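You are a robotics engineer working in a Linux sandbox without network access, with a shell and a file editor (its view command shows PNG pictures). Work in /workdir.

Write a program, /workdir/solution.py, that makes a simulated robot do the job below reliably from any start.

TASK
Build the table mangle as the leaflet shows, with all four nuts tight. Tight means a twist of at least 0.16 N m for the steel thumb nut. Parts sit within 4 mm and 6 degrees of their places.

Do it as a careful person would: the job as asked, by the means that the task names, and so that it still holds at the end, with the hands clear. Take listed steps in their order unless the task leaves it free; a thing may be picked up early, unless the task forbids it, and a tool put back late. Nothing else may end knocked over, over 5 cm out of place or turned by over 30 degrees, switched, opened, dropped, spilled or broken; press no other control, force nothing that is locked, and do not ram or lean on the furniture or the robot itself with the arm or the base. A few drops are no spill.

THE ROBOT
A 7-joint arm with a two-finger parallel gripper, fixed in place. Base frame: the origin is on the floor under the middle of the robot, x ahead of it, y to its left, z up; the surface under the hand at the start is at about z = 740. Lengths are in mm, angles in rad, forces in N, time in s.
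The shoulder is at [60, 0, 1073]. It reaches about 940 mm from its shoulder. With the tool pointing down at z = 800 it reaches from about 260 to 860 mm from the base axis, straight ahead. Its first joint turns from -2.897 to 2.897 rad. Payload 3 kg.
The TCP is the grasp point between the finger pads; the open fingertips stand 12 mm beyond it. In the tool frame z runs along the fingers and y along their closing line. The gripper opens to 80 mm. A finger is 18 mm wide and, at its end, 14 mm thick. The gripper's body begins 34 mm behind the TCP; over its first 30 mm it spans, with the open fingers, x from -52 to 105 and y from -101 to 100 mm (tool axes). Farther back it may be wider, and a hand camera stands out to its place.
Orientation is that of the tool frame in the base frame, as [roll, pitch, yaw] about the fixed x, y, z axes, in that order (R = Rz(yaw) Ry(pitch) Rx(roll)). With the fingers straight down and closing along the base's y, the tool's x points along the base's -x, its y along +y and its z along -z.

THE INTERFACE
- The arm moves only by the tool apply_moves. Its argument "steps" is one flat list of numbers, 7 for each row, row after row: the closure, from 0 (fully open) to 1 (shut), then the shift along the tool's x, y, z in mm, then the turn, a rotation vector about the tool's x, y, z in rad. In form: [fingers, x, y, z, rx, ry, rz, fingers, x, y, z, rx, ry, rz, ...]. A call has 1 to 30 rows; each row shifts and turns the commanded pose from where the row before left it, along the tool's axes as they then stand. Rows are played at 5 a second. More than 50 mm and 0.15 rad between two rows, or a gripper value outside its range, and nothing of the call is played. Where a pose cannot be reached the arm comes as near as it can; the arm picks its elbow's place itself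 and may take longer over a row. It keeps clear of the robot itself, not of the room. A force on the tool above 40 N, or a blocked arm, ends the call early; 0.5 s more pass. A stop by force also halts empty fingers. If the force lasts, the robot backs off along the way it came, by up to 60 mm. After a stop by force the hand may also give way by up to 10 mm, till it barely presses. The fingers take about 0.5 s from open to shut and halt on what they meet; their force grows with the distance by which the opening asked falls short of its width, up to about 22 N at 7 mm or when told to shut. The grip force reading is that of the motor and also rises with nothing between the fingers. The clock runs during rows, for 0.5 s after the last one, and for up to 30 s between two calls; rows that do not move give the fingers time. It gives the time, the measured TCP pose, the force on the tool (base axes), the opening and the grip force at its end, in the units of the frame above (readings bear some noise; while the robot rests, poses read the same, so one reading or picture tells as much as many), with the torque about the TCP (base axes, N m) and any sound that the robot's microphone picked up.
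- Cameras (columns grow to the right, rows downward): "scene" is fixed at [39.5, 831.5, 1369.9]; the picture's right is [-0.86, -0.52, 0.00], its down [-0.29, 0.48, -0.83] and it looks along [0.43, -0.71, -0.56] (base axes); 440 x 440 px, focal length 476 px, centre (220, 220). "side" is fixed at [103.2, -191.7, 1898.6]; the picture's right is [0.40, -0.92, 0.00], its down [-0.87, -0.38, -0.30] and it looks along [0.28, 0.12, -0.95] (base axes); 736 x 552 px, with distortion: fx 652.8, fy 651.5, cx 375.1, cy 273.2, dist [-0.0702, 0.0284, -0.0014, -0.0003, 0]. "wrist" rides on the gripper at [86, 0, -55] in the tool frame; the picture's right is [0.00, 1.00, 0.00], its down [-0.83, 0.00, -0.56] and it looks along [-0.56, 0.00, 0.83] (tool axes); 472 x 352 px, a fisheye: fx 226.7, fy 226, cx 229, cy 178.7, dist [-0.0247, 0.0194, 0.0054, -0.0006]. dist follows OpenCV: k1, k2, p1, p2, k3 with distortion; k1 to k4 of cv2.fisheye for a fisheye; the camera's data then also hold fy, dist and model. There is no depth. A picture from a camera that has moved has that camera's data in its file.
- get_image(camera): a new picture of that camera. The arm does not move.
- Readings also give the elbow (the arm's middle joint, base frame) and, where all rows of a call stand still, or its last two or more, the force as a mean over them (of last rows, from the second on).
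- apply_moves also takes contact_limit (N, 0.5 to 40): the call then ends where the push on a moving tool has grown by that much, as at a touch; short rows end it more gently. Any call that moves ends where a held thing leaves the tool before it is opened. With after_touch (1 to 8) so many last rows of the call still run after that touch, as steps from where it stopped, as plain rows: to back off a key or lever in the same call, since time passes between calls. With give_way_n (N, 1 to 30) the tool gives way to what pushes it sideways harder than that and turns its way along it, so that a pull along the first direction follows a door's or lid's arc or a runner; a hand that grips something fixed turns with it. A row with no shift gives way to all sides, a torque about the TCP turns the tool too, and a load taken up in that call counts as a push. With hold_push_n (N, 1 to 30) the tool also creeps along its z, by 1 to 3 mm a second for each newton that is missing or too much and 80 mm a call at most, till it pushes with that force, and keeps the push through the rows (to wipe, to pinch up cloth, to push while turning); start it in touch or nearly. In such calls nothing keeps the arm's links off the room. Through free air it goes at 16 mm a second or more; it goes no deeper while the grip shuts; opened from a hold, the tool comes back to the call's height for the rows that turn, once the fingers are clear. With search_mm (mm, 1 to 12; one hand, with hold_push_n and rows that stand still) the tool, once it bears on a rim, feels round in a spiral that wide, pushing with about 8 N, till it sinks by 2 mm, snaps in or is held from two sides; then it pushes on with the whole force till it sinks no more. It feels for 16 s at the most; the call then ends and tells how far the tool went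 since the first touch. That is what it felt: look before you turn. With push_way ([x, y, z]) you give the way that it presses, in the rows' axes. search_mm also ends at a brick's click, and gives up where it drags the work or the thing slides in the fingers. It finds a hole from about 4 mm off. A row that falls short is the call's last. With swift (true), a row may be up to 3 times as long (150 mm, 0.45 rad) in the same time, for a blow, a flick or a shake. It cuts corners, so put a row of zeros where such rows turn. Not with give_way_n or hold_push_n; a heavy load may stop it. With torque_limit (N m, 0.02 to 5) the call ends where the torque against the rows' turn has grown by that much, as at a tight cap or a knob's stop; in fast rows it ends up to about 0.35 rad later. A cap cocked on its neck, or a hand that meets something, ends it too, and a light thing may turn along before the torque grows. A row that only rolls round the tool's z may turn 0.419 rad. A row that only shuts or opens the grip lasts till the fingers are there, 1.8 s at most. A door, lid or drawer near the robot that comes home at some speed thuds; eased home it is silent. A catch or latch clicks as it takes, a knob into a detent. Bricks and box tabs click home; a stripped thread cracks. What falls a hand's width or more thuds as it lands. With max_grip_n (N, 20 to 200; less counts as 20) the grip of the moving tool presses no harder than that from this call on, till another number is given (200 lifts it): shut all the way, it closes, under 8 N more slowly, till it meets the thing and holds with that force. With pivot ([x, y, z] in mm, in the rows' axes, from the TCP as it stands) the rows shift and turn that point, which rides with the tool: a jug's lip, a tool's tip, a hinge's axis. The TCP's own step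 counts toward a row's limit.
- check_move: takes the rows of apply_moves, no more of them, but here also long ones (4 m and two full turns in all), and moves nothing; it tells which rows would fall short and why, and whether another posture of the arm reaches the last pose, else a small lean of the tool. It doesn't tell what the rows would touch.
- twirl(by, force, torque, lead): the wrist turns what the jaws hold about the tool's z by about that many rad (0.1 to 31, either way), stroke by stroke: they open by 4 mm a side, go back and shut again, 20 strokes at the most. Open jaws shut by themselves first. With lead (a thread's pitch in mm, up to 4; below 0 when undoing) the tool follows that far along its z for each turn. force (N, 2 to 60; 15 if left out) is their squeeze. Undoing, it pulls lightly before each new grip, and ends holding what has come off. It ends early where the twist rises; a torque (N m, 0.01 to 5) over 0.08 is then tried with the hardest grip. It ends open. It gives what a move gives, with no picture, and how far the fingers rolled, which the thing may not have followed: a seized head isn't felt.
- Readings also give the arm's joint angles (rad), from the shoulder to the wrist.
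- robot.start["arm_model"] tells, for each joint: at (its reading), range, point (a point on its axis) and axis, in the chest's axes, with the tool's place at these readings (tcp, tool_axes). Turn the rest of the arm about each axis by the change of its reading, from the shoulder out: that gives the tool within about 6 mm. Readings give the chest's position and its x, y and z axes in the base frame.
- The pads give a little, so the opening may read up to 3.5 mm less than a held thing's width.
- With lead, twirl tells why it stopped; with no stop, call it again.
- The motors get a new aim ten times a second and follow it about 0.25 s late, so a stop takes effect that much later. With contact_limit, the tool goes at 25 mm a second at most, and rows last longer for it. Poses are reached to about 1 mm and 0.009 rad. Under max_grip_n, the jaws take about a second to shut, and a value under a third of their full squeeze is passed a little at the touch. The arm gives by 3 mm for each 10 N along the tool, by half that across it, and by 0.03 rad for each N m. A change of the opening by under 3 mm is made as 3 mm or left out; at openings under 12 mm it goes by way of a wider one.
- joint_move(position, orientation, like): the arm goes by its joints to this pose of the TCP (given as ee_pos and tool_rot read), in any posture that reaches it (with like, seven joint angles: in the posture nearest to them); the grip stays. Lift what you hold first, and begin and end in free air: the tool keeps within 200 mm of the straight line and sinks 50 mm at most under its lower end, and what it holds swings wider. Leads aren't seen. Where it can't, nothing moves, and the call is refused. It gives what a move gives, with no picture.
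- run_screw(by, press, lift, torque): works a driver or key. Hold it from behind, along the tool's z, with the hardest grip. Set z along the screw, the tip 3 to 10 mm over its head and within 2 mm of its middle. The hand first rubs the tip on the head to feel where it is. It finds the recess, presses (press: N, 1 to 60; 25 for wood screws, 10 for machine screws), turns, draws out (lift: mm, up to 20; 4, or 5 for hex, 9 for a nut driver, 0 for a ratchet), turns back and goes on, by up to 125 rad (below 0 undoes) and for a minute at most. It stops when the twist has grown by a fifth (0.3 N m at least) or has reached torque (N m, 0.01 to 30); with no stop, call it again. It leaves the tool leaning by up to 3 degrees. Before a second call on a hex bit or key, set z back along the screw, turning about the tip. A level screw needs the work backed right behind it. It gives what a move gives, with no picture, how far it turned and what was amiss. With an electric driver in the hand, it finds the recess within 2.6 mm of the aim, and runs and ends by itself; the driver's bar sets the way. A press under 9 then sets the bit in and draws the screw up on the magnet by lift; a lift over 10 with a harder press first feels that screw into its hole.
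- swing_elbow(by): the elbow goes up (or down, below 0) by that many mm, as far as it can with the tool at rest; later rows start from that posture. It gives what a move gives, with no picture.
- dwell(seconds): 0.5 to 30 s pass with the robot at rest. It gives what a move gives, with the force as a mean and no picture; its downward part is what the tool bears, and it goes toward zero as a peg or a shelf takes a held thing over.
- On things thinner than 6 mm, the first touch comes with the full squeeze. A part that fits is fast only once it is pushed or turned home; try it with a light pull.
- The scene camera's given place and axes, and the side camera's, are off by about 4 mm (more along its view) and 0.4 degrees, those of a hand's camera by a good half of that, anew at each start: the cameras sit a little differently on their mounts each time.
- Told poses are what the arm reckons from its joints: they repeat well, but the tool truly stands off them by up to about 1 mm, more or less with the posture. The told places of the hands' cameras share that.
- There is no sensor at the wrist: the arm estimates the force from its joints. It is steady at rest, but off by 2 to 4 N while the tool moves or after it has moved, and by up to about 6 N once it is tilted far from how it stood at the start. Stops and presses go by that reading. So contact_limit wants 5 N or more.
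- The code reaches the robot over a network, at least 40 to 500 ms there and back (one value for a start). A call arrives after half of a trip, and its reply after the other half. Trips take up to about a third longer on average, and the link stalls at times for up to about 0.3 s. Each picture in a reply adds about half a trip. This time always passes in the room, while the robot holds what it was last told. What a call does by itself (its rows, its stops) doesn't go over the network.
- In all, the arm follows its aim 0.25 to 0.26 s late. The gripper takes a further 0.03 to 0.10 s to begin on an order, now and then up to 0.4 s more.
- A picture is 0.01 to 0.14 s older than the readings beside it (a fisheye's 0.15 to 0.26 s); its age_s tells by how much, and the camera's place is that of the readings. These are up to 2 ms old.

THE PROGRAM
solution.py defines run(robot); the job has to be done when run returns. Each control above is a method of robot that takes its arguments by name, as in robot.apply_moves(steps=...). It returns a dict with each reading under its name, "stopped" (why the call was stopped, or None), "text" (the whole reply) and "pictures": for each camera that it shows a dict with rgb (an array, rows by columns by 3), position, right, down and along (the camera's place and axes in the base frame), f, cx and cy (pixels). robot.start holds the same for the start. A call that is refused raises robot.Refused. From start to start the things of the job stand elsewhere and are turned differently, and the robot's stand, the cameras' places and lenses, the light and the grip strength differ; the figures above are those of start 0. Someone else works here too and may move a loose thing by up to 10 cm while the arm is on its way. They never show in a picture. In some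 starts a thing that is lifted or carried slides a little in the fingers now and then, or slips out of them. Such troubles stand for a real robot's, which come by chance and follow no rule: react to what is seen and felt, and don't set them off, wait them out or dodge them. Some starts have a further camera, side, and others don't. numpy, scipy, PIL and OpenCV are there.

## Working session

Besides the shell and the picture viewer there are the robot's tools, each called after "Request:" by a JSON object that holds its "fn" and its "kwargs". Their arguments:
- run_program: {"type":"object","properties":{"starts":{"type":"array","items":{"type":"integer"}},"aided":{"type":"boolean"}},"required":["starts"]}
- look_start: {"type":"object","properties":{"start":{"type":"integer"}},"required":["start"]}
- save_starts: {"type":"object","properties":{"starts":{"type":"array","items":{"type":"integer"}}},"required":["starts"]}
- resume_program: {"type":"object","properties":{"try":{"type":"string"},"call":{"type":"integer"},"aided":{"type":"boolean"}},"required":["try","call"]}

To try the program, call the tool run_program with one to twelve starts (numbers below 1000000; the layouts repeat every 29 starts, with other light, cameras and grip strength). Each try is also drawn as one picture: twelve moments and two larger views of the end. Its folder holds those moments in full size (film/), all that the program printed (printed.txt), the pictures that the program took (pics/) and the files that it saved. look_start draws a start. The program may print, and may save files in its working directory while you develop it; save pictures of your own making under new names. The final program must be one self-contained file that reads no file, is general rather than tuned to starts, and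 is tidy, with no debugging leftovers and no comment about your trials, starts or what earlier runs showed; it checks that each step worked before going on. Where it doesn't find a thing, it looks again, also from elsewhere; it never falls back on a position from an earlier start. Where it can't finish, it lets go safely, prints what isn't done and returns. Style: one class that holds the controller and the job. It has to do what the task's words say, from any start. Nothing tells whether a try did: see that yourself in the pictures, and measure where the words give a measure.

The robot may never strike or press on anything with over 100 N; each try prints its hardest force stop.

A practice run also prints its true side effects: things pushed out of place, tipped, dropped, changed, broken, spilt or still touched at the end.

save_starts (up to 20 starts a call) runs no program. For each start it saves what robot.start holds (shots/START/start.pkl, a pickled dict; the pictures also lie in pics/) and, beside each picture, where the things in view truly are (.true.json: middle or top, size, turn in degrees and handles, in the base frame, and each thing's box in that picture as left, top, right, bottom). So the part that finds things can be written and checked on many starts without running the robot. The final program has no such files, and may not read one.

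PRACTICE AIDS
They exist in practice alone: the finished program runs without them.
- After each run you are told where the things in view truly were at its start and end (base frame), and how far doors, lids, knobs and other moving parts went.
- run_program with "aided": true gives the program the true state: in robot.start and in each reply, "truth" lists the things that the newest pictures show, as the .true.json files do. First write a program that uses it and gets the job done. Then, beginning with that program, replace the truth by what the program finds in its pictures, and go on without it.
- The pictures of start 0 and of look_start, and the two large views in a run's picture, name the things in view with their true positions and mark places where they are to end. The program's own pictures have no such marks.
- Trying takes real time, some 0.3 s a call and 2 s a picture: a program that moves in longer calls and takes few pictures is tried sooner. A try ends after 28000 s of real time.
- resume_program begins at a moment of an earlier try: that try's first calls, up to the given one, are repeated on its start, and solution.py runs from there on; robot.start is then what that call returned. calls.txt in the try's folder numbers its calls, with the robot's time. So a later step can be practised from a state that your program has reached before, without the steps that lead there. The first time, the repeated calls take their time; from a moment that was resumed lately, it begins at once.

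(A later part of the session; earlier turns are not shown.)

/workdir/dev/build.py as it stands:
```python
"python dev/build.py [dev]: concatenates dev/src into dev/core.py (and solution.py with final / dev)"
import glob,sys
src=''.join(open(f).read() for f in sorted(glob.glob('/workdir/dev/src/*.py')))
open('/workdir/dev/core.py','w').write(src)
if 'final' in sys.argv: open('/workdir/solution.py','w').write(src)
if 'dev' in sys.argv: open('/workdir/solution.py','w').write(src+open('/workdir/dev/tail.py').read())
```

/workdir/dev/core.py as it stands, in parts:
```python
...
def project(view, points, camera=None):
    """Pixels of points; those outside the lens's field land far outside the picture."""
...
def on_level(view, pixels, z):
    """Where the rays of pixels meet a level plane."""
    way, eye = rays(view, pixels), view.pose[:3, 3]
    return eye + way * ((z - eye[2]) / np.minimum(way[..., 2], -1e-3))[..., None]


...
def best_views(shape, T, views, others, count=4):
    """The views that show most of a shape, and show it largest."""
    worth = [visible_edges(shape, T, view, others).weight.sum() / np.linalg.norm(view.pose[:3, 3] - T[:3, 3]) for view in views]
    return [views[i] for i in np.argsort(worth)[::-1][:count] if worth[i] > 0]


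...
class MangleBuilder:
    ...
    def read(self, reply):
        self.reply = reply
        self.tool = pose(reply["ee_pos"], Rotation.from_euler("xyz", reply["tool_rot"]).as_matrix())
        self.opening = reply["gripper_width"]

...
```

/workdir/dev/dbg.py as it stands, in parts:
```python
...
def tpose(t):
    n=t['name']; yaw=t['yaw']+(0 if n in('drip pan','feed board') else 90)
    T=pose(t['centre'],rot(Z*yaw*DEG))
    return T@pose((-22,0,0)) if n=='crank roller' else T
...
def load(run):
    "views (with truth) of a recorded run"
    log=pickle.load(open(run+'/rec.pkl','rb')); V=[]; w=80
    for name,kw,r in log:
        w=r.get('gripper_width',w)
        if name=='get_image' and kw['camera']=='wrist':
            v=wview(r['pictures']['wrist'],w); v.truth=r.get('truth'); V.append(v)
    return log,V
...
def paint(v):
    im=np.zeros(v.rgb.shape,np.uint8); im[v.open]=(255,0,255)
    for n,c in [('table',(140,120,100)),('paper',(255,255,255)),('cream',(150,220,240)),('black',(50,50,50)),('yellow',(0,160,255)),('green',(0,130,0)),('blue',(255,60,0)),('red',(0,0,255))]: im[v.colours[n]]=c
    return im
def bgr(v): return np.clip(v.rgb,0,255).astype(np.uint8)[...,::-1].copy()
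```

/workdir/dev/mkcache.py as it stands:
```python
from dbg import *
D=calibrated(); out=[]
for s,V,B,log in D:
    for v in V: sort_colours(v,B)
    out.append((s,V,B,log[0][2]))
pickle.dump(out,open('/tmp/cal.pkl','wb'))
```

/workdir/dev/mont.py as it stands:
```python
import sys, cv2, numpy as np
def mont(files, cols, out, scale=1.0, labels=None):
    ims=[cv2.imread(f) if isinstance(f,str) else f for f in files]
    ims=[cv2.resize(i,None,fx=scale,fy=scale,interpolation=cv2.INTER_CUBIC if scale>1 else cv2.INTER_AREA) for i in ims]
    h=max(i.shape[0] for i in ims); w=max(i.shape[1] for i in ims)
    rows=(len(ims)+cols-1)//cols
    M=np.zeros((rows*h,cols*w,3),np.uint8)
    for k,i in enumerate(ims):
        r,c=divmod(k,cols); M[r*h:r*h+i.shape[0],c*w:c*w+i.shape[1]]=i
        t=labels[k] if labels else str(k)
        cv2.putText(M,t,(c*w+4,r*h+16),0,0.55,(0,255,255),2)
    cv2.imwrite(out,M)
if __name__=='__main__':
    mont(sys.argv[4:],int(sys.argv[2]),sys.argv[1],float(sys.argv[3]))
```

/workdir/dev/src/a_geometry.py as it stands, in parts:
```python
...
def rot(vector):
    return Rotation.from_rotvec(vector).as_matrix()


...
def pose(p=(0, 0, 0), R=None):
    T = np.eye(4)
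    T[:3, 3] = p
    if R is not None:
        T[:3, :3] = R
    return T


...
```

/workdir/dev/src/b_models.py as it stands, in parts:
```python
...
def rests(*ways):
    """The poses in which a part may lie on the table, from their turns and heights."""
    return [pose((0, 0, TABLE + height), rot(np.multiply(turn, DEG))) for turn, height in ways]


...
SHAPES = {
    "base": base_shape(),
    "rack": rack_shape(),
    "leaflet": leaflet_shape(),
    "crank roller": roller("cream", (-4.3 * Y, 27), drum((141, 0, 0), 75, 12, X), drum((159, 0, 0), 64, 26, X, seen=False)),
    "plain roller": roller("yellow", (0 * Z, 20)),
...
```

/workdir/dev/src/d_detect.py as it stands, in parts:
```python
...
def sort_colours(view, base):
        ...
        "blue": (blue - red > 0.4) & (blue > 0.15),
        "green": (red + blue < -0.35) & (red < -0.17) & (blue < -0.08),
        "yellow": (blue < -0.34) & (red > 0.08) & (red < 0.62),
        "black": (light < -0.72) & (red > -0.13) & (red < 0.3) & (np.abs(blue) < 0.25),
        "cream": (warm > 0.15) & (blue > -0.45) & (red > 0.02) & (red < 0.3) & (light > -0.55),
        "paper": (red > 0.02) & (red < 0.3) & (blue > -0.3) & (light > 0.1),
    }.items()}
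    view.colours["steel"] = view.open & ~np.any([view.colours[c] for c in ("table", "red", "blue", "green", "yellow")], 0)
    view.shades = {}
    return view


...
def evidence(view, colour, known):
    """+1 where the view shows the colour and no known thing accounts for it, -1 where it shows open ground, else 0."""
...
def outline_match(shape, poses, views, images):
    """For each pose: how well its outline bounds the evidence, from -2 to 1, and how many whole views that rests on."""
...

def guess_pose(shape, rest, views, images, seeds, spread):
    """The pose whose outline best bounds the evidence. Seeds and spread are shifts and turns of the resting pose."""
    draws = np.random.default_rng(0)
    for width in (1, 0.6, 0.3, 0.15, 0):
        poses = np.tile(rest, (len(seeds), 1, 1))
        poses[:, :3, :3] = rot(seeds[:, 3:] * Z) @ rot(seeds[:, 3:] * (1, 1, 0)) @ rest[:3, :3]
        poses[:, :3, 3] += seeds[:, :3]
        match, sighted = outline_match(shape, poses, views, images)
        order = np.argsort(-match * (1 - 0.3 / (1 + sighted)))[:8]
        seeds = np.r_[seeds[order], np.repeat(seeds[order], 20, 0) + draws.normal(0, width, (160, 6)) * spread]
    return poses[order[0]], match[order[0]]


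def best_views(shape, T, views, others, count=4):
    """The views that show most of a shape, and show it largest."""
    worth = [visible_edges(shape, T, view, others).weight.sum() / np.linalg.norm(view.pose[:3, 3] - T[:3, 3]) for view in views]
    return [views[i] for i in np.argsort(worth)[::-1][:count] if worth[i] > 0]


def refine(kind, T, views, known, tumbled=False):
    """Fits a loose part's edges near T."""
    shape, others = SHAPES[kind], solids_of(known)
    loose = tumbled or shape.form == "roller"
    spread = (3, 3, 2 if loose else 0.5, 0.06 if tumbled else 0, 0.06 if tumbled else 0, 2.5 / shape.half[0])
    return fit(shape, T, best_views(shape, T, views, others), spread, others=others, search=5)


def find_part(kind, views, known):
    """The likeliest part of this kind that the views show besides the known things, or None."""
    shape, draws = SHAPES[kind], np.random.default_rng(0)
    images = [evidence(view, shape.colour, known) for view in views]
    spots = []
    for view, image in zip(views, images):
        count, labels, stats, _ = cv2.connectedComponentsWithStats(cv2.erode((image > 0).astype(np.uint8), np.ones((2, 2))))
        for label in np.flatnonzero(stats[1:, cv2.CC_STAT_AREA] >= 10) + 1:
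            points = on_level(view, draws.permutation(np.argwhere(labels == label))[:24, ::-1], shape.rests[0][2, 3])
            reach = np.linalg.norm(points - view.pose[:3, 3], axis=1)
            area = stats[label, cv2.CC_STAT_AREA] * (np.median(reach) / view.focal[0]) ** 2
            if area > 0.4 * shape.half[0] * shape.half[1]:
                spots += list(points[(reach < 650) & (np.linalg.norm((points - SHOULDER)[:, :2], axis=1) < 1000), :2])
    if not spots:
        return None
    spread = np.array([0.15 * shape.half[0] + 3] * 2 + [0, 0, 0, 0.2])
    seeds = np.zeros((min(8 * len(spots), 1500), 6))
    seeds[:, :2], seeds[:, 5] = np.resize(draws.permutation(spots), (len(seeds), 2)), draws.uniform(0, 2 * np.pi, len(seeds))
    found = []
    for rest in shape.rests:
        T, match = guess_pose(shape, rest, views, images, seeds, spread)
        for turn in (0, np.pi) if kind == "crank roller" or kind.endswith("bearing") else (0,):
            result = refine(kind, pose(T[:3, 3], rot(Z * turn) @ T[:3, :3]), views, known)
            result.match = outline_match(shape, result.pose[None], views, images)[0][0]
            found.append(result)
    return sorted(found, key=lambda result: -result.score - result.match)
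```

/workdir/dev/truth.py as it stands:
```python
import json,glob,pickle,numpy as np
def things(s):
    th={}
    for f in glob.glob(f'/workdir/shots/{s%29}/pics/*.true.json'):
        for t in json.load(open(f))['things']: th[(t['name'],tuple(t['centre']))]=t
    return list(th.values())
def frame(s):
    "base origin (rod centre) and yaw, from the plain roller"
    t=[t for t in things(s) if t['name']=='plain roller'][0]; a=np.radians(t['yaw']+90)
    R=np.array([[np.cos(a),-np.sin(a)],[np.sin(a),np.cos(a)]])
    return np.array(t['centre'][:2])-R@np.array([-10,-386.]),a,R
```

```bash
cd /workdir; python - <<'E'
p='dev/src/d_detect.py'; s=open(p).read()
a=s.index('def guess_pose'); b=s.index('def best_views')
s=s[:a]+'''def laid(rest, steps):
    """A resting pose shifted and turned by each of the steps."""
    poses = np.tile(rest, (len(steps), 1, 1))
    poses[:, :3, :3] = rot(steps[:, 3:] * Z) @ rot(steps[:, 3:] * (1, 1, 0)) @ rest[:3, :3]
    poses[:, :3, 3] += steps[:, :3]
    return poses


def outline_merit(shape, poses, views, images):
    match, sighted = outline_match(shape, poses, views, images)
    return match * (1 - 0.3 / (1 + sighted))


def guess_pose(shape, rest, views, images, spot, tumbled):
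    """The pose near a spot whose outline best bounds the evidence. A tumbled part may lie higher up and aslant."""
    draws = np.random.default_rng(0)
    spread = np.array([0.2 * shape.half[0] + 3] * 2 + ([8, 0.3, 0.3, 0.3] if tumbled else [0, 0, 0, 0.25]))
    steps = draws.normal(0, 1, (900 if tumbled else 300, 6)) * spread + (*spot, 12 * tumbled, 0, 0, 0)
    steps[:, 5] = draws.uniform(0, 2 * np.pi, len(steps))
    for width in (1, 0.7, 0.5, 0.35, 0.25, 0.15, 0.1) if tumbled else (0.8, 0.4, 0.2, 0.1):
        best = steps[np.argsort(-outline_merit(shape, laid(rest, steps), views, images))[:8]]
        steps = np.r_[best, np.repeat(best, 30 if tumbled else 12, 0)]
        steps[8:] += draws.normal(0, width, steps[8:].shape) * spread
    return laid(rest, best)[0]


def likely_spots(shape, views, images):
    """Distinct places on the table where the evidence suggests the shape, the likeliest first."""
    draws, spots = np.random.default_rng(0), []
    for view, image in zip(views, images):
        fresh = cv2.erode(((image > 0) & view.over_table).astype(np.uint8), np.ones((2, 2)))
        _, labels, stats, _ = cv2.connectedComponentsWithStats(fresh)
        for label in np.flatnonzero(stats[1:, cv2.CC_STAT_AREA] >= 8) + 1:
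            points = on_level(view, draws.permutation(np.argwhere(labels == label))[:24, ::-1], shape.rests[0][2, 3])
            distance = np.linalg.norm(points - view.pose[:3, 3], axis=1)
            if stats[label, cv2.CC_STAT_AREA] * (np.median(distance) / view.focal[0]) ** 2 > 0.4 * shape.half[0] * shape.half[1]:
                spots += list(points[distance < 650, :2])
    if not spots:
        return
    steps = np.zeros((min(10 * len(spots), 3000), 6))
    steps[:, :2], steps[:, 5] = np.resize(draws.permutation(spots), (len(steps), 2)), draws.uniform(0, 2 * np.pi, len(steps))
    spots = steps[np.argsort(-outline_merit(shape, laid(shape.rests[0], steps), views, images)), :2]
    while len(spots):
        yield spots[0]
        spots = spots[np.linalg.norm(spots - spots[0], axis=1) > 0.6 * shape.half[0] + 10]


'''+s[b:]
a=s.index('def find_part')
s=s[:a]+'''def identify(kind, spot, views, known, images, tumbled):
    """The best fit of a part near a spot among the ways it may lie. A tie goes to the upright one."""
    shape, fits = SHAPES[kind], []
    for rest in shape.rests:
        T = guess_pose(shape, rest, views, images, spot, tumbled)
        if outline_match(shape, T[None], views, images)[0][0] > 0.3:
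            fits += [refine(kind, pose(T[:3, 3], rot(Z * turn) @ T[:3, :3]), views, known, tumbled)
                     for turn in ((0, np.pi) if shape.rests[1:] and not shape.either_way_up and abs(T[2, 2]) < 0.7 or kind == "crank roller" else (0,))]
    for result in fits:
        result.match = outline_match(shape, result.pose[None], views, images)[0][0]
        result.merit = result.score + 0.5 * result.match + 0.04 * (result.pose[2, 2] > 0.9)
    return max(fits, key=lambda result: result.merit, default=None)


def find_part(kind, views, known, tumbled=False):
    """The likeliest part of this kind that the views show besides the known things, or None."""
    images = [evidence(view, SHAPES[kind].colour, known) for view in views]
    found = []
    for spot in itertools.islice(likely_spots(SHAPES[kind], views, images), 6):
        result = identify(kind, spot, views, known, images, tumbled)
        if result is not None:
            found.append(result)
            if result.merit > 1:
                break
    return sorted(found, key=lambda result: -result.merit)
'''
s=s.replace('''    view.shades = {}
''','''    top = cv2.morphologyEx(view.colours["table"].astype(np.uint8), cv2.MORPH_OPEN, np.ones((9, 9)))
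    if top.any():
        cv2.fillConvexPoly(top, cv2.convexHull(cv2.findNonZero(top)), 1)
    view.over_table, view.shades = (top > 0) | (np.abs(ground[..., :2]) < (130, 200)).all(2), {}
''')
open(p,'w').write(s)
E
python dev/mkcache.py; python dev/t8.py 7 0 > /tmp/o1 & python dev/t8.py 2 3 > /tmp/o2; wait; cat /tmp/o1 /tmp/o2
```

```text
start 201 9 views
   crank roller         [1.2 1.3 0.5] up 1.0 n 1002 0.76/0.91 2.3s
   crank roller none
   plain roller         [-126.4  302.3  -26.8] up 1.0 n 408 0.44/0.56 0.33/0.62 0.12/0.57 2.5s
   plain roller   EXTRA [-7.   1.  -0.1] up 1.0 n 632 0.60/0.43 2.1s
   feed board none
   feed board none
   drip pan             [-0.2 27.3 -0.1] up 1.0 n 311 0.47/0.41 0.15/0.26 1.4s
   drip pan       EXTRA [ -39.6 -887.7    0.2] up 1.0 n 344 0.41/0.37 0.44/0.11 0.16/0.17 1.8s
   pressure pad         [0.8 1.8 0.3] up 1.0 n 396 0.85/0.96 1.1s
   pressure pad         [0.4 0.3 0.4] up 1.0 n 371 0.79/0.93 0.7s
   pressure pad none
   brass bridge         [ 0.7  1.1 -0.1] up 1.0 n 299 0.83/0.95 1.0s
   brass bridge         [ 1.6  0.4 -0.2] up 1.0 n 283 0.84/0.96 0.9s
   brass bridge   EXTRA [-122.9 -364.4   -0. ] up 1.0 n 8 0.88/0.58 0.6s
   red buffer           [ 0.2  0.9 -0.3] up 1.0 n 204 0.68/0.93 1.0s
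   red buffer           [ 1.3  0.6 -0.2] up 1.0 n 66 0.71/0.91 0.6s
   red buffer           [ 1.   0.3 -0.2] up 1.0 n 56 0.72/0.89 0.5s
   red buffer           [ 2.2  0.1 -0.2] up 1.0 n 41 0.82/0.87 0.3s
   red buffer none
   cream bearing        [1.2 1.4 1.1] up 1.0 n 673 0.81/0.80 0.20/0.71 4.4s
   cream bearing        [0.7 1.3 1. ] up 1.0 n 605 0.80/0.86 0.14/0.61 5.2s
   cream bearing  EXTRA [ 240.8 -405.5    0.1] up 1.0 n 226 0.40/0.69 0.22/0.66 0.22/0.23 0.34/-0.02 7.7s
   black bearing        [2.  1.9 0.3] up 1.0 n 562 0.68/0.85 2.3s
   black bearing        [0.9 2.6 0.4] up 1.0 n 552 0.77/0.77 0.43/0.72 4.8s
   black bearing  EXTRA [ -77.7 -288.3    0.1] up 1.0 n 188 0.41/0.27 0.21/0.56 0.28/0.33 0.29/0.23 10.1s
   thumb nut            [  12.8 -470.5    7.2] up 1.0 n 235 0.65/0.83 1.1s
   thumb nut            [-102.4 -197.7    7. ] up 1.0 n 172 0.61/0.80 0.28/0.62 1.9s
   thumb nut            [-211.9 -210.5    7.1] up 1.0 n 51 0.80/0.69 0.39/0.73 0.28/0.64 0.24/0.61 2.6s
   thumb nut            [-154.9 -405.8    7.1] up 1.0 n 120 0.62/0.78 1.2s
   thumb nut      EXTRA [-33.9 -50.9   7.1] up 1.0 n 138 0.39/0.73 0.49/0.43 0.28/0.62 0.34/0.53 3.8s
70.51820826530457
start 200 8 views
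   crank roller         [-0.  -1.3 -1.1] up 1.0 n 1000 0.72/0.62 1.8s
   crank roller   EXTRA [ 77.  -79.8  -0.9] up 1.0 n 895 0.60/0.16 0.26/0.66 0.24/0.09 3.1s
   plain roller         [-310.8  112.6  -30.5] up 1.0 n 518 0.32/0.34 0.32/0.33 0.23/-0.04 2.6s
   plain roller   EXTRA [-23.5  41.5   0.9] up 1.0 n 510 0.19/0.18 1.9s
   feed board none
   feed board none
   drip pan             [ 1.4  3.9 -0. ] up 1.0 n 176 0.52/0.34 0.43/0.43 0.33/0.34 0.29/0.30 1.2s
   drip pan       EXTRA [ 702.  -600.3   -0.2] up 1.0 n 365 0.46/0.43 0.43/0.46 0.44/0.30 0.36/0.40 1.8s
   pressure pad         [-0.  -0.7  0.1] up 1.0 n 315 0.88/0.95 0.6s
   pressure pad         [-0.3 -0.9  0.1] up 1.0 n 388 0.88/0.96 0.8s
   pressure pad none
   brass bridge         [ 0.2 -1.  -0.5] up 1.0 n 346 0.87/0.97 1.2s
   brass bridge         [-0.1 -1.2 -0.4] up 1.0 n 367 0.86/0.96 0.9s
   brass bridge   EXTRA [  67.5 -282.4    0. ] up 1.0 n 62 0.69/0.63 0.17/-0.01 1.4s
   red buffer           [-0.6 -0.3 -0.2] up 1.0 n 98 0.79/0.93 0.5s
   red buffer           [-0.1 -0.6 -0.3] up 1.0 n 97 0.85/0.93 0.4s
   red buffer           [-0.6 -0.7 -0.2] up 1.0 n 96 0.76/0.93 0.4s
   red buffer           [-0.2 -1.5 -0.3] up 1.0 n 89 0.83/0.93 0.3s
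   red buffer none
   cream bearing        [-0.1 -0.9  0.5] up 1.0 n 481 0.79/0.85 1.7s
   cream bearing        [ 0.2 -0.2  0.5] up 1.0 n 635 0.77/0.83 2.4s
   cream bearing  EXTRA [ 202.1 -381.7   -8. ] up 0.0 n 146 0.62/0.10 0.18/0.50 0.15/0.43 5.2s
   black bearing        [ 0.3 -0.9 -0.1] up 1.0 n 554 0.71/0.78 2.4s
   black bearing        [ 0.7 -0.7 -0.2] up 1.0 n 598 0.72/0.76 3.2s
   black bearing  EXTRA [ 155.2 -159.2    0.1] up -1.0 n 256 0.36/0.04 0.36/-0.07 0.49/-0.42 6.9s
   thumb nut            [   2.  -521.8    7.4] up 1.0 n 185 0.64/0.90 1.2s
   thumb nut            [ 143.1 -125.7    7.6] up 1.0 n 244 0.56/0.88 1.0s
   thumb nut            [ -70.9 -194.     7.3] up 1.0 n 242 0.65/0.88 0.9s
   thumb nut            [-186.6 -289.4    7.5] up 1.0 n 124 0.64/0.85 0.47/0.70 1.4s
   thumb nut      EXTRA [ -28.  -109.2    7.5] up 1.0 n 20 0.55/0.66 0.47/0.70 0.56/0.49 0.47/0.30 3.8s
52.60712957382202
start 213 7 views
   crank roller         [ 1.6  1.2 -0.2] up 1.0 n 898 0.77/0.73 2.6s
   crank roller   EXTRA [-381.8 -117.6   -0.3] up 1.0 n 466 0.30/0.50 0.21/0.54 2.9s
   plain roller         [-51.4  18.2 -23.3] up 1.0 n 487 0.29/0.16 0.29/0.17 2.4s
   plain roller   EXTRA [-305.4 -141.2  -28.6] up 1.0 n 551 0.34/0.28 0.27/0.35 0.28/0.31 0.27/0.30 2.7s
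   feed board           [ 0.3  1.8 -0.1] up 1.0 n 535 0.83/0.80 0.43/0.37 0.16/-0.21 1.3s
   feed board none
   drip pan             [-17.5 -98.9  -0. ] up 1.0 n 110 0.17/0.31 0.22/0.20 0.41/-0.33 1.5s
   drip pan       EXTRA [-104.8  442.2    0.1] up 1.0 n 296 0.50/0.35 0.44/0.36 0.28/0.27 1.8s
   pressure pad         [-0.9  1.6 -0.2] up 1.0 n 422 0.87/0.96 1.3s
   pressure pad         [ 0.4  1.5 -0.3] up 1.0 n 416 0.88/0.96 1.2s
   pressure pad none
   brass bridge         [ 0.2  0.2 -0.2] up 1.0 n 271 0.87/0.95 0.8s
   brass bridge         [ 0.8  0.1 -0.2] up 1.0 n 158 0.86/0.93 0.7s
   brass bridge   EXTRA [734.1  56.3   7. ] up 0.0 n 101 0.27/0.45 0.20/0.37 0.21/0.31 0.26/-0.16 2.6s
   red buffer           [ 0.9  0.9 -0.4] up 1.0 n 209 0.75/0.96 0.9s
   red buffer           [ 1.3  0.5 -0.3] up 1.0 n 84 0.82/0.92 0.3s
   red buffer           [ 1.1  0.6 -0.2] up 1.0 n 41 0.93/0.87 0.3s
   red buffer           [ 1.   0.5 -0.2] up 1.0 n 41 0.85/0.87 0.3s
   red buffer none
   cream bearing        [0.1 0.3 0.4] up 1.0 n 571 0.78/0.81 2.6s
   cream bearing        [0.5 1.1 0.2] up 1.0 n 241 0.76/0.43 0.20/0.67 3.6s
   cream bearing  EXTRA [102.6  -0.9  18. ] up 0.0 n 103 0.42/0.61 0.25/0.68 0.29/0.38 0.16/0.69 8.9s
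   black bearing        [ 0.5  1.6 -0.2] up 1.0 n 578 0.80/0.72 2.2s
   black bearing        [-0.5  1.1  0.1] up 1.0 n 578 0.78/0.72 2.0s
   black bearing  EXTRA [494.2   4.1   0.1] up 1.0 n 155 0.40/0.29 0.39/0.30 0.25/0.51 0.21/0.29 8.4s
   thumb nut            [-213.4 -250.1    7.3] up 1.0 n 240 0.67/0.90 1.2s
   thumb nut            [-35.6 -52.1   7.3] up 1.0 n 129 0.47/0.79 0.41/0.43 0.19/0.74 0.31/0.50 4.1s
   thumb nut            [ 32.5 138.1  13.3] up 0.0 n 160 0.39/0.63 0.33/0.52 0.41/0.43 0.19/0.74 3.9s
   thumb nut            [ -9.4 117.4   7.4] up 1.0 n 24 0.43/0.40 0.33/0.52 0.41/0.43 0.18/0.73 3.6s
   thumb nut      EXTRA [ -66.1 -127.5   13.4] up 0.0 n 160 0.41/0.43 0.32/0.52 0.18/0.76 0.23/0.50 3.5s
70.89366436004639
start 214 9 views
   crank roller         [ 1.2 -0.5  0.3] up 1.0 n 1008 0.70/0.79 2.0s
   crank roller   EXTRA [-271.8  440.5  -16.9] up 1.0 n 89 0.18/0.48 0.05/0.35 0.06/0.22 0.23/-0.38 3.4s
   plain roller         [-179.7  235.4  -29.3] up 1.0 n 329 0.43/0.50 0.37/0.30 0.22/0.37 0.16/0.05 2.4s
   plain roller   EXTRA [16.7 46.5 -0.6] up 1.0 n 488 0.17/-0.01 2.1s
   feed board none
   feed board none
   drip pan             [ 1.5 -0.2  0.2] up 1.0 n 191 0.82/0.66 0.34/0.32 0.40/-0.04 0.40/-0.06 1.9s
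   drip pan       EXTRA [ 494.4 -883.5    0.1] up 1.0 n 560 0.34/0.32 0.40/0.06 0.38/0.06 0.42/-0.14 2.1s
   pressure pad         [1.8 1.1 0.1] up 1.0 n 411 0.83/0.96 0.8s
   pressure pad         [2.2 0.1 0. ] up 1.0 n 325 0.82/0.90 0.6s
   pressure pad none
   brass bridge         [1.4 0.7 0. ] up 1.0 n 360 0.82/0.88 0.9s
   brass bridge         [ 1.3  0.5 -0.8] up 1.0 n 373 0.84/0.96 0.9s
   brass bridge   EXTRA [-163.4 -399.6   -0. ] up 1.0 n 57 0.79/0.73 0.8s
   red buffer           [ 1.9  0.6 -0.4] up 1.0 n 217 0.68/0.97 1.1s
   red buffer           [ 1.5  0.8 -0.2] up 1.0 n 204 0.64/0.97 0.9s
   red buffer           [ 1.2  0.1 -0.3] up 1.0 n 88 0.69/0.93 0.4s
   red buffer           [ 1.4  0.8 -0.3] up 1.0 n 96 0.66/0.93 0.4s
   red buffer none
   cream bearing        [1.4 0.3 0.6] up 1.0 n 415 0.73/0.90 0.38/0.71 3.6s
   cream bearing        [1.9 0.1 0.6] up 1.0 n 682 0.78/0.97 1.8s
   cream bearing  EXTRA [ -79.6 -573.8   -8. ] up 0.0 n 54 0.73/0.69 0.74/0.45 0.36/0.63 0.27/0.26 5.6s
   black bearing        [2.9 0.7 0.1] up 1.0 n 591 0.68/0.72 2.5s
   black bearing        [2.7 0.5 0.1] up 1.0 n 566 0.73/0.71 2.3s
   black bearing  EXTRA [-126.7 -404.6   -0.1] up 1.0 n 163 0.36/0.38 0.24/0.30 3.1s
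   thumb nut            [-134.7  -93.1    7. ] up 1.0 n 171 0.61/0.88 1.1s
   thumb nut            [-185.  -452.4    7.1] up 1.0 n 112 0.53/0.90 1.2s
   thumb nut            [-223.6 -325.7    6.9] up 1.0 n 63 0.62/0.81 0.55/0.06 1.6s
   thumb nut            [ -27.1 -110.1    7.1] up 1.0 n 8 0.79/0.42 0.42/0.73 0.55/0.32 0.34/0.54 3.5s
   thumb nut      EXTRA [-35.6 -52.    6.9] up 1.0 n 126 0.42/0.73 0.55/0.32 0.55/0.06 0.19/0.77 2.3s
54.89395022392273
```

```bash
cd /workdir; cat > dev/t7.py <<'E'
from dbg import *
D=pickle.load(open('/tmp/cal.pkl','rb')); ims=[]
for s,V,B,st in D:
    T=[tpose(t) for t in TR.things(s) if t['name']=='drip pan'][0]
    vs=[v for v in V if v.tool[2,3]>995]; vs=best_views(SHAPES['drip pan'],T,vs,None,2)
    for w in vs:
        c=project(w,T[:3,3]); x,y=np.clip(c-80,0,(472-160,352-160)).astype(int)
        ims+=[bgr(w)[y:y+160,x:x+160],paint(w)[y:y+160,x:x+160]]
mont(ims,8,'view/a.png',1.3)
E
python dev/t7.py
```

```text
(no output)
```

View /workdir/view/a.png

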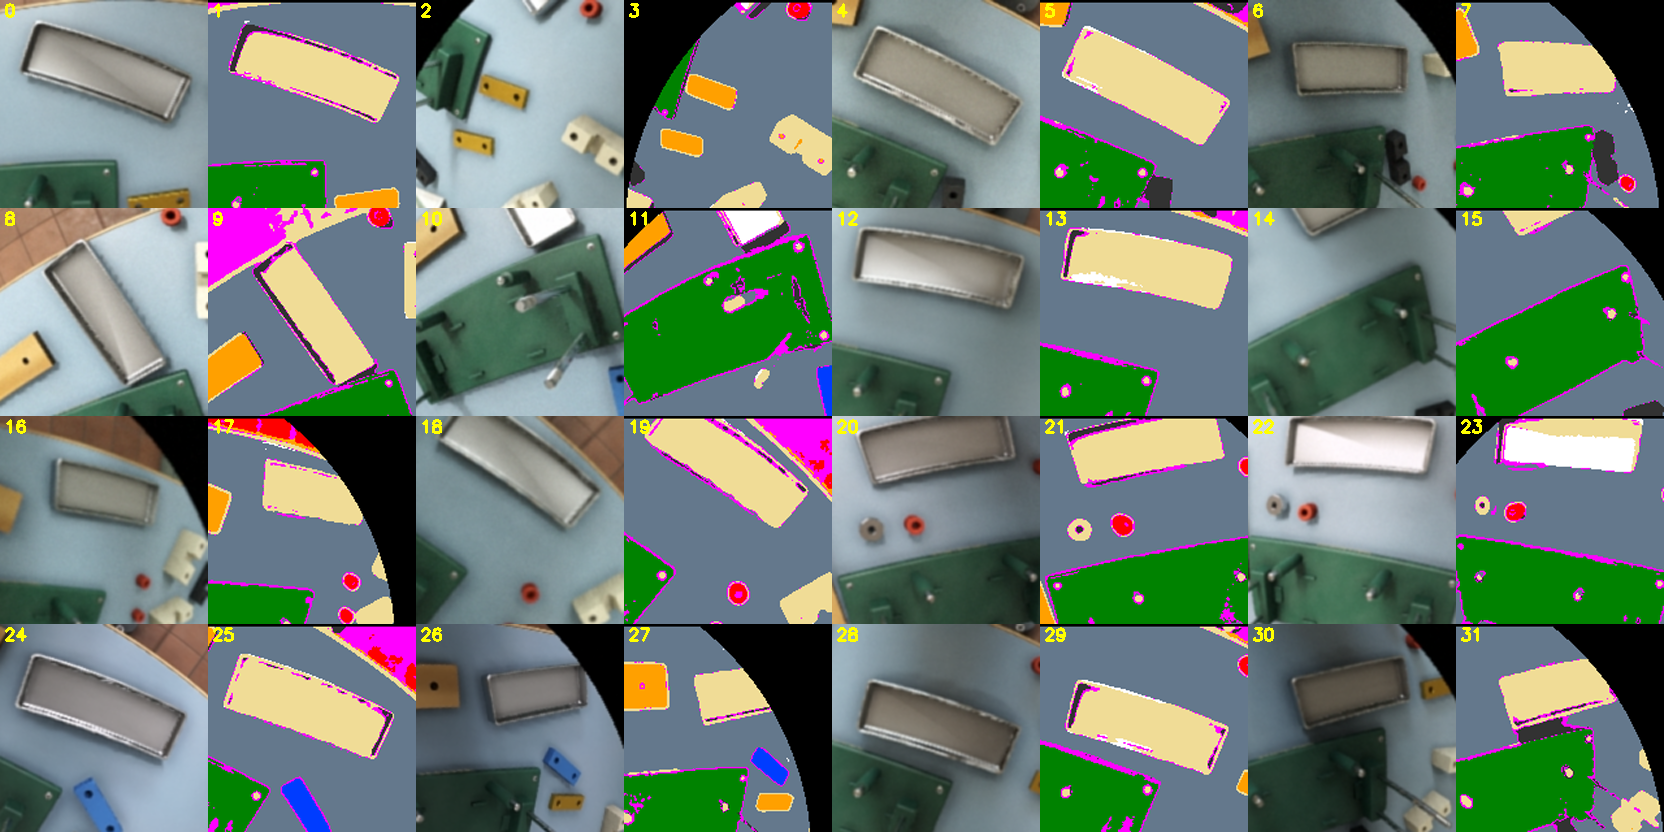

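```bash
cd /workdir; cat > dev/t7.py <<'E'
from dbg import *
log=pickle.load(open('runs/016_start200/rec.pkl','rb'))
r=log[1][2]; print(log[1][0],{k:(v if k!='pictures' else list(v)) for k,v in r.items()})
L=pickle.load(open('runs/008_start0/log.pkl','rb'))
print(type(L),len(L)); e=L[0] if isinstance(L,list) else None
print([type(x) for x in e] if not isinstance(e,dict) else e.keys())
E
python dev/t7.py; sed -n 1,200p dev/exp_full.py | head -70
```

```text
apply_moves {'stopped': None, 'text': "clock: 2.2\nee_pos: [526.3, 247.6, 999.8]\ntool_rot: [-3.138, 0.002, -2.653]\nwrist_force: [-0.4, 0.1, -2.0]\nwrist_torque: [0.11, 0.14, -0.05]\ngripper_width: 80.1\ngrasp_force: 0.0\njoint angles: [0.654, 0.026, -0.168, 2.234, 0.002, 0.88, -0.002]\nelbow: [138.9, 44.1, 1387.0]\njoints allow a turn about the tool's z of: [1.92, -3.491]\nchest position: [0.0, -0.2, 1073.0]\nchest axes: [[1.0, -0.0001, 0.0], [0.0001, 1.0, 0.0], [0.0, 0.0, 1.0]]", 'clock': 2.2, 'ee_pos': [526.3, 247.6, 999.8], 'tool_rot': [-3.138, 0.002, -2.653], 'wrist_force': [-0.4, 0.1, -2.0], 'wrist_torque': [0.11, 0.14, -0.05], 'gripper_width': 80.1, 'grasp_force': 0.0, 'joint angles': [0.654, 0.026, -0.168, 2.234, 0.002, 0.88, -0.002], 'elbow': [138.9, 44.1, 1387.0], "joints allow a turn about the tool's z of": [1.92, -3.491], 'chest position': [0.0, -0.2, 1073.0], 'chest axes': [[1.0, -0.0001, 0.0], [0.0001, 1.0, 0.0], [0.0, 0.0, 1.0]], 'truth': [{'name': 'black bearing', 'centre': [632.0, 273.0, 752.0], 'size': [24.0, 76.0, 24.0], 'yaw': -179.0, 'tilt': 0, 'foot_top_z': [740.0, 764.0]}, {'name': 'black bearing', 'centre': [602.0, 413.0, 752.0], 'size': [24.0, 76.0, 24.0], 'yaw': -150.0, 'tilt': 0, 'foot_top_z': [740.0, 764.0]}, {'name': 'cream bearing', 'centre': [380.0, 523.0, 760.0], 'size': [24.0, 76.0, 40.0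], 'yaw': -84.0, 'tilt': 0, 'foot_top_z': [740.0, 780.0]}, {'name': 'cream bearing', 'centre': [251.0, 470.0, 760.0], 'size': [24.0, 76.0, 40.0], 'yaw': 45.0, 'tilt': 0, 'foot_top_z': [740.0, 780.0]}, {'name': 'pressure pad', 'centre': [128.0, 583.0, 747.0], 'size': [24.0, 76.0, 14.0], 'yaw': 128.0, 'tilt': 0, 'foot_top_z': [740.0, 754.0]}, {'name': 'pressure pad', 'centre': [371.0, 648.0, 747.0], 'size': [24.0, 76.0, 14.0], 'yaw': 123.0, 'tilt': 0, 'foot_top_z': [740.0, 754.0]}, {'name': 'brass bridge', 'centre': [453.0, 419.0, 745.0], 'size': [24.0, 76.0, 10.0], 'yaw': -117.0, 'tilt': 0, 'foot_top_z': [740.0, 750.0]}, {'name': 'brass bridge', 'centre': [371.0, 372.0, 745.0], 'size': [24.0, 76.0, 10.0], 'yaw': -126.0, 'tilt': 0, 'foot_top_z': [740.0, 750.0]}, {'name': 'red buffer', 'centre': [169.0, 366.0, 749.0], 'size': [20.0, 20.0, 18.0], 'yaw': 89.0, 'tilt': 0, 'foot_top_z': [740.0, 758.0]}, {'name': 'red buffer', 'centre': [97.0, 400.0, 749.0], 'size': [20.0, 20.0, 18.0], 'yaw': -154.0, 'tilt': 0, 'foot_top_z': [740.0, 758.0]}, {'name': 'red buffer', 'centre': [230.0, 319.0, 749.0], 'size': [20.0, 20.0, 18.0], 'yaw': -104.0, 'tilt': 0, 'foot_top_z': [740.0, 758.0]}, {'name': 'red buffer', 'centre': [139.0, 426.0, 749.0], 'size': [20.0, 20.0, 18.0], 'yaw': -127.0, 'tilt': 0, 'foot_top_z': [740.0, 758.0]}, {'name': 'crank roller', 'centre': [730.0, 56.0, 784.0], 'size': [76.0, 76.0, 300.0], 'yaw': -45.0, 'tilt': 90, 'foot_top_z': [739.0, 828.0]}, {'name': 'plain roller', 'centre': [792.0, -37.0, 784.0], 'size': [40.0, 40.0, 256.0], 'yaw': -45.0, 'tilt': 90, 'foot_top_z': [760.0, 807.0]}, {'name': 'drip pan', 'centre': [301.0, 214.0, 749.0], 'size': [170.0, 60.0, 18.0], 'yaw': -67.0, 'tilt': 0, 'foot_top_z': [740.0, 758.0]}, {'name': 'feed board', 'centre': [493.0, 61.0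, 747.0], 'size': [180.0, 48.0, 14.0], 'yaw': -40.0, 'tilt': 0, 'foot_top_z': [740.0, 754.0]}], 'pictures': []}
<class 'list'> 93
dict_keys(['tag', 'pic', 'ee_pos', 'tool_rot', 'truth'])
import sys; sys.path.insert(0,'/workdir/dev')
from lib import *
def show(tag,r): print(tag,r['stopped'],r['ee_pos'],r['tool_rot'],'F',r.get('mean force') or r['wrist_force'],'T',r['wrist_torque'],'w',r['gripper_width'],r['grasp_force'],'t',r['clock'],[l for l in r['text'].split('\n') if 'sound' in l or 'hear' in l])
def run(robot):
    a=Arm(robot)
    def turn(p,h):
        h0=getattr(a,'h',180)
        if abs(h-h0)>150: a.go((a.p+np.array(p))/2,down(np.radians((h+h0)/2)))
        a.h=h; return a.go(p,down(np.radians(h)))
    def pick(tag,x,y,z,h,w):
        a.g=1-min(80,w+20)/80
        turn([x,y,960],h); a.go([x,y,z+60],still=2); a.pic(tag=tag+' over')
        show(tag+' down',a.go([x,y,z],step=20,still=2))
        show(tag+' grip',a.go(a.p,g=1,still=3)); a.pic(tag=tag+' grip')
        show(tag+' up',a.go([x,y,960],still=3)); a.pic(tag=tag+' up')
    def place(tag,x,y,z0,z1,h,w):
        turn([x,y,960],h); show(tag+' above',a.go([x,y,z0],still=2)); a.pic(tag=tag+' above')
        show(tag+' in',a.go([x,y,z1+5],step=4,contact_limit=6))
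        show(tag+' in',a.go([x,y,z1],step=1,contact_limit=6,still=2)); a.pic(tag=tag+' in')
        show(tag+' open',a.go(a.p,g=1-(w+10)/80,still=2))
        a.go([x,y,940],still=2); a.pic(tag=tag+' done'); a.go([x,y,960])
    pick('pan',299,116,754,94,60); place('pan',494,0,800,766,90,60)
    pick('black1',492,327,758,253,24); place('black1',494,110,928,820,180,24)
    pick('black2',589,192,758,195,24); place('black2',494,-110,928,820,180,24)
    pick('crank',499,-276,782,180,40); place('crank',494,-15,850,795,90,40)
    pick('cream1',396,352,766,190,24); place('cream1',494,110,936,830,180,24)
    pick('cream2',290,344,766,165,24); place('cream2',494,-110,936,830,180,24)
    pick('plain',494,-386,782,180,40); place('plain',494,-10,890,835,90,40)
    pick('pad1',494,507,754,173,24); place('pad1',494,110,924,858,180,24)
    pick('pad2',579,405,754,184,24); place('pad2',494,-110,924,858,180,24)
    for i,(x,y,X,Y) in enumerate([(421,209,468,110),(423,265,520,110),(376,12,468,-110),(297,240,520,-110)]):
        pick(f'buf{i}',x,y,756,[180,180,180,180][i],20); place(f'buf{i}',X,Y,926,874,180,20)
    pick('bridge1',371,447,754,207,24); place('bridge1',494,110,924,890,180,24)
    pick('bridge2',360,263,754,258,24); place('bridge2',494,-110,924,890,180,24)
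    pick('nut',330.3,-510.3,754,180,28)
    turn([468,-110,960],180); show('nut above',a.go([468,-110,924],still=2)); a.pic(tag='nut above')
    a.save()
```

```bash
cd /workdir; cat > dev/t7.py <<'E'
from dbg import *
L=pickle.load(open('runs/008_start0/log.pkl','rb'))
d={e['tag']:e for e in L}
tags=['pan above','black1 above','crank above','cream2 above','plain above','pad1 above','buf1 above','bridge2 above','nut above','black1 done','buf3 done','bridge2 done']
mont([d[t]['pic']['rgb'][...,::-1].copy() for t in tags],4,'view/a.png',1.0,tags)
E
python dev/t7.py
```

```text
(no output)
```

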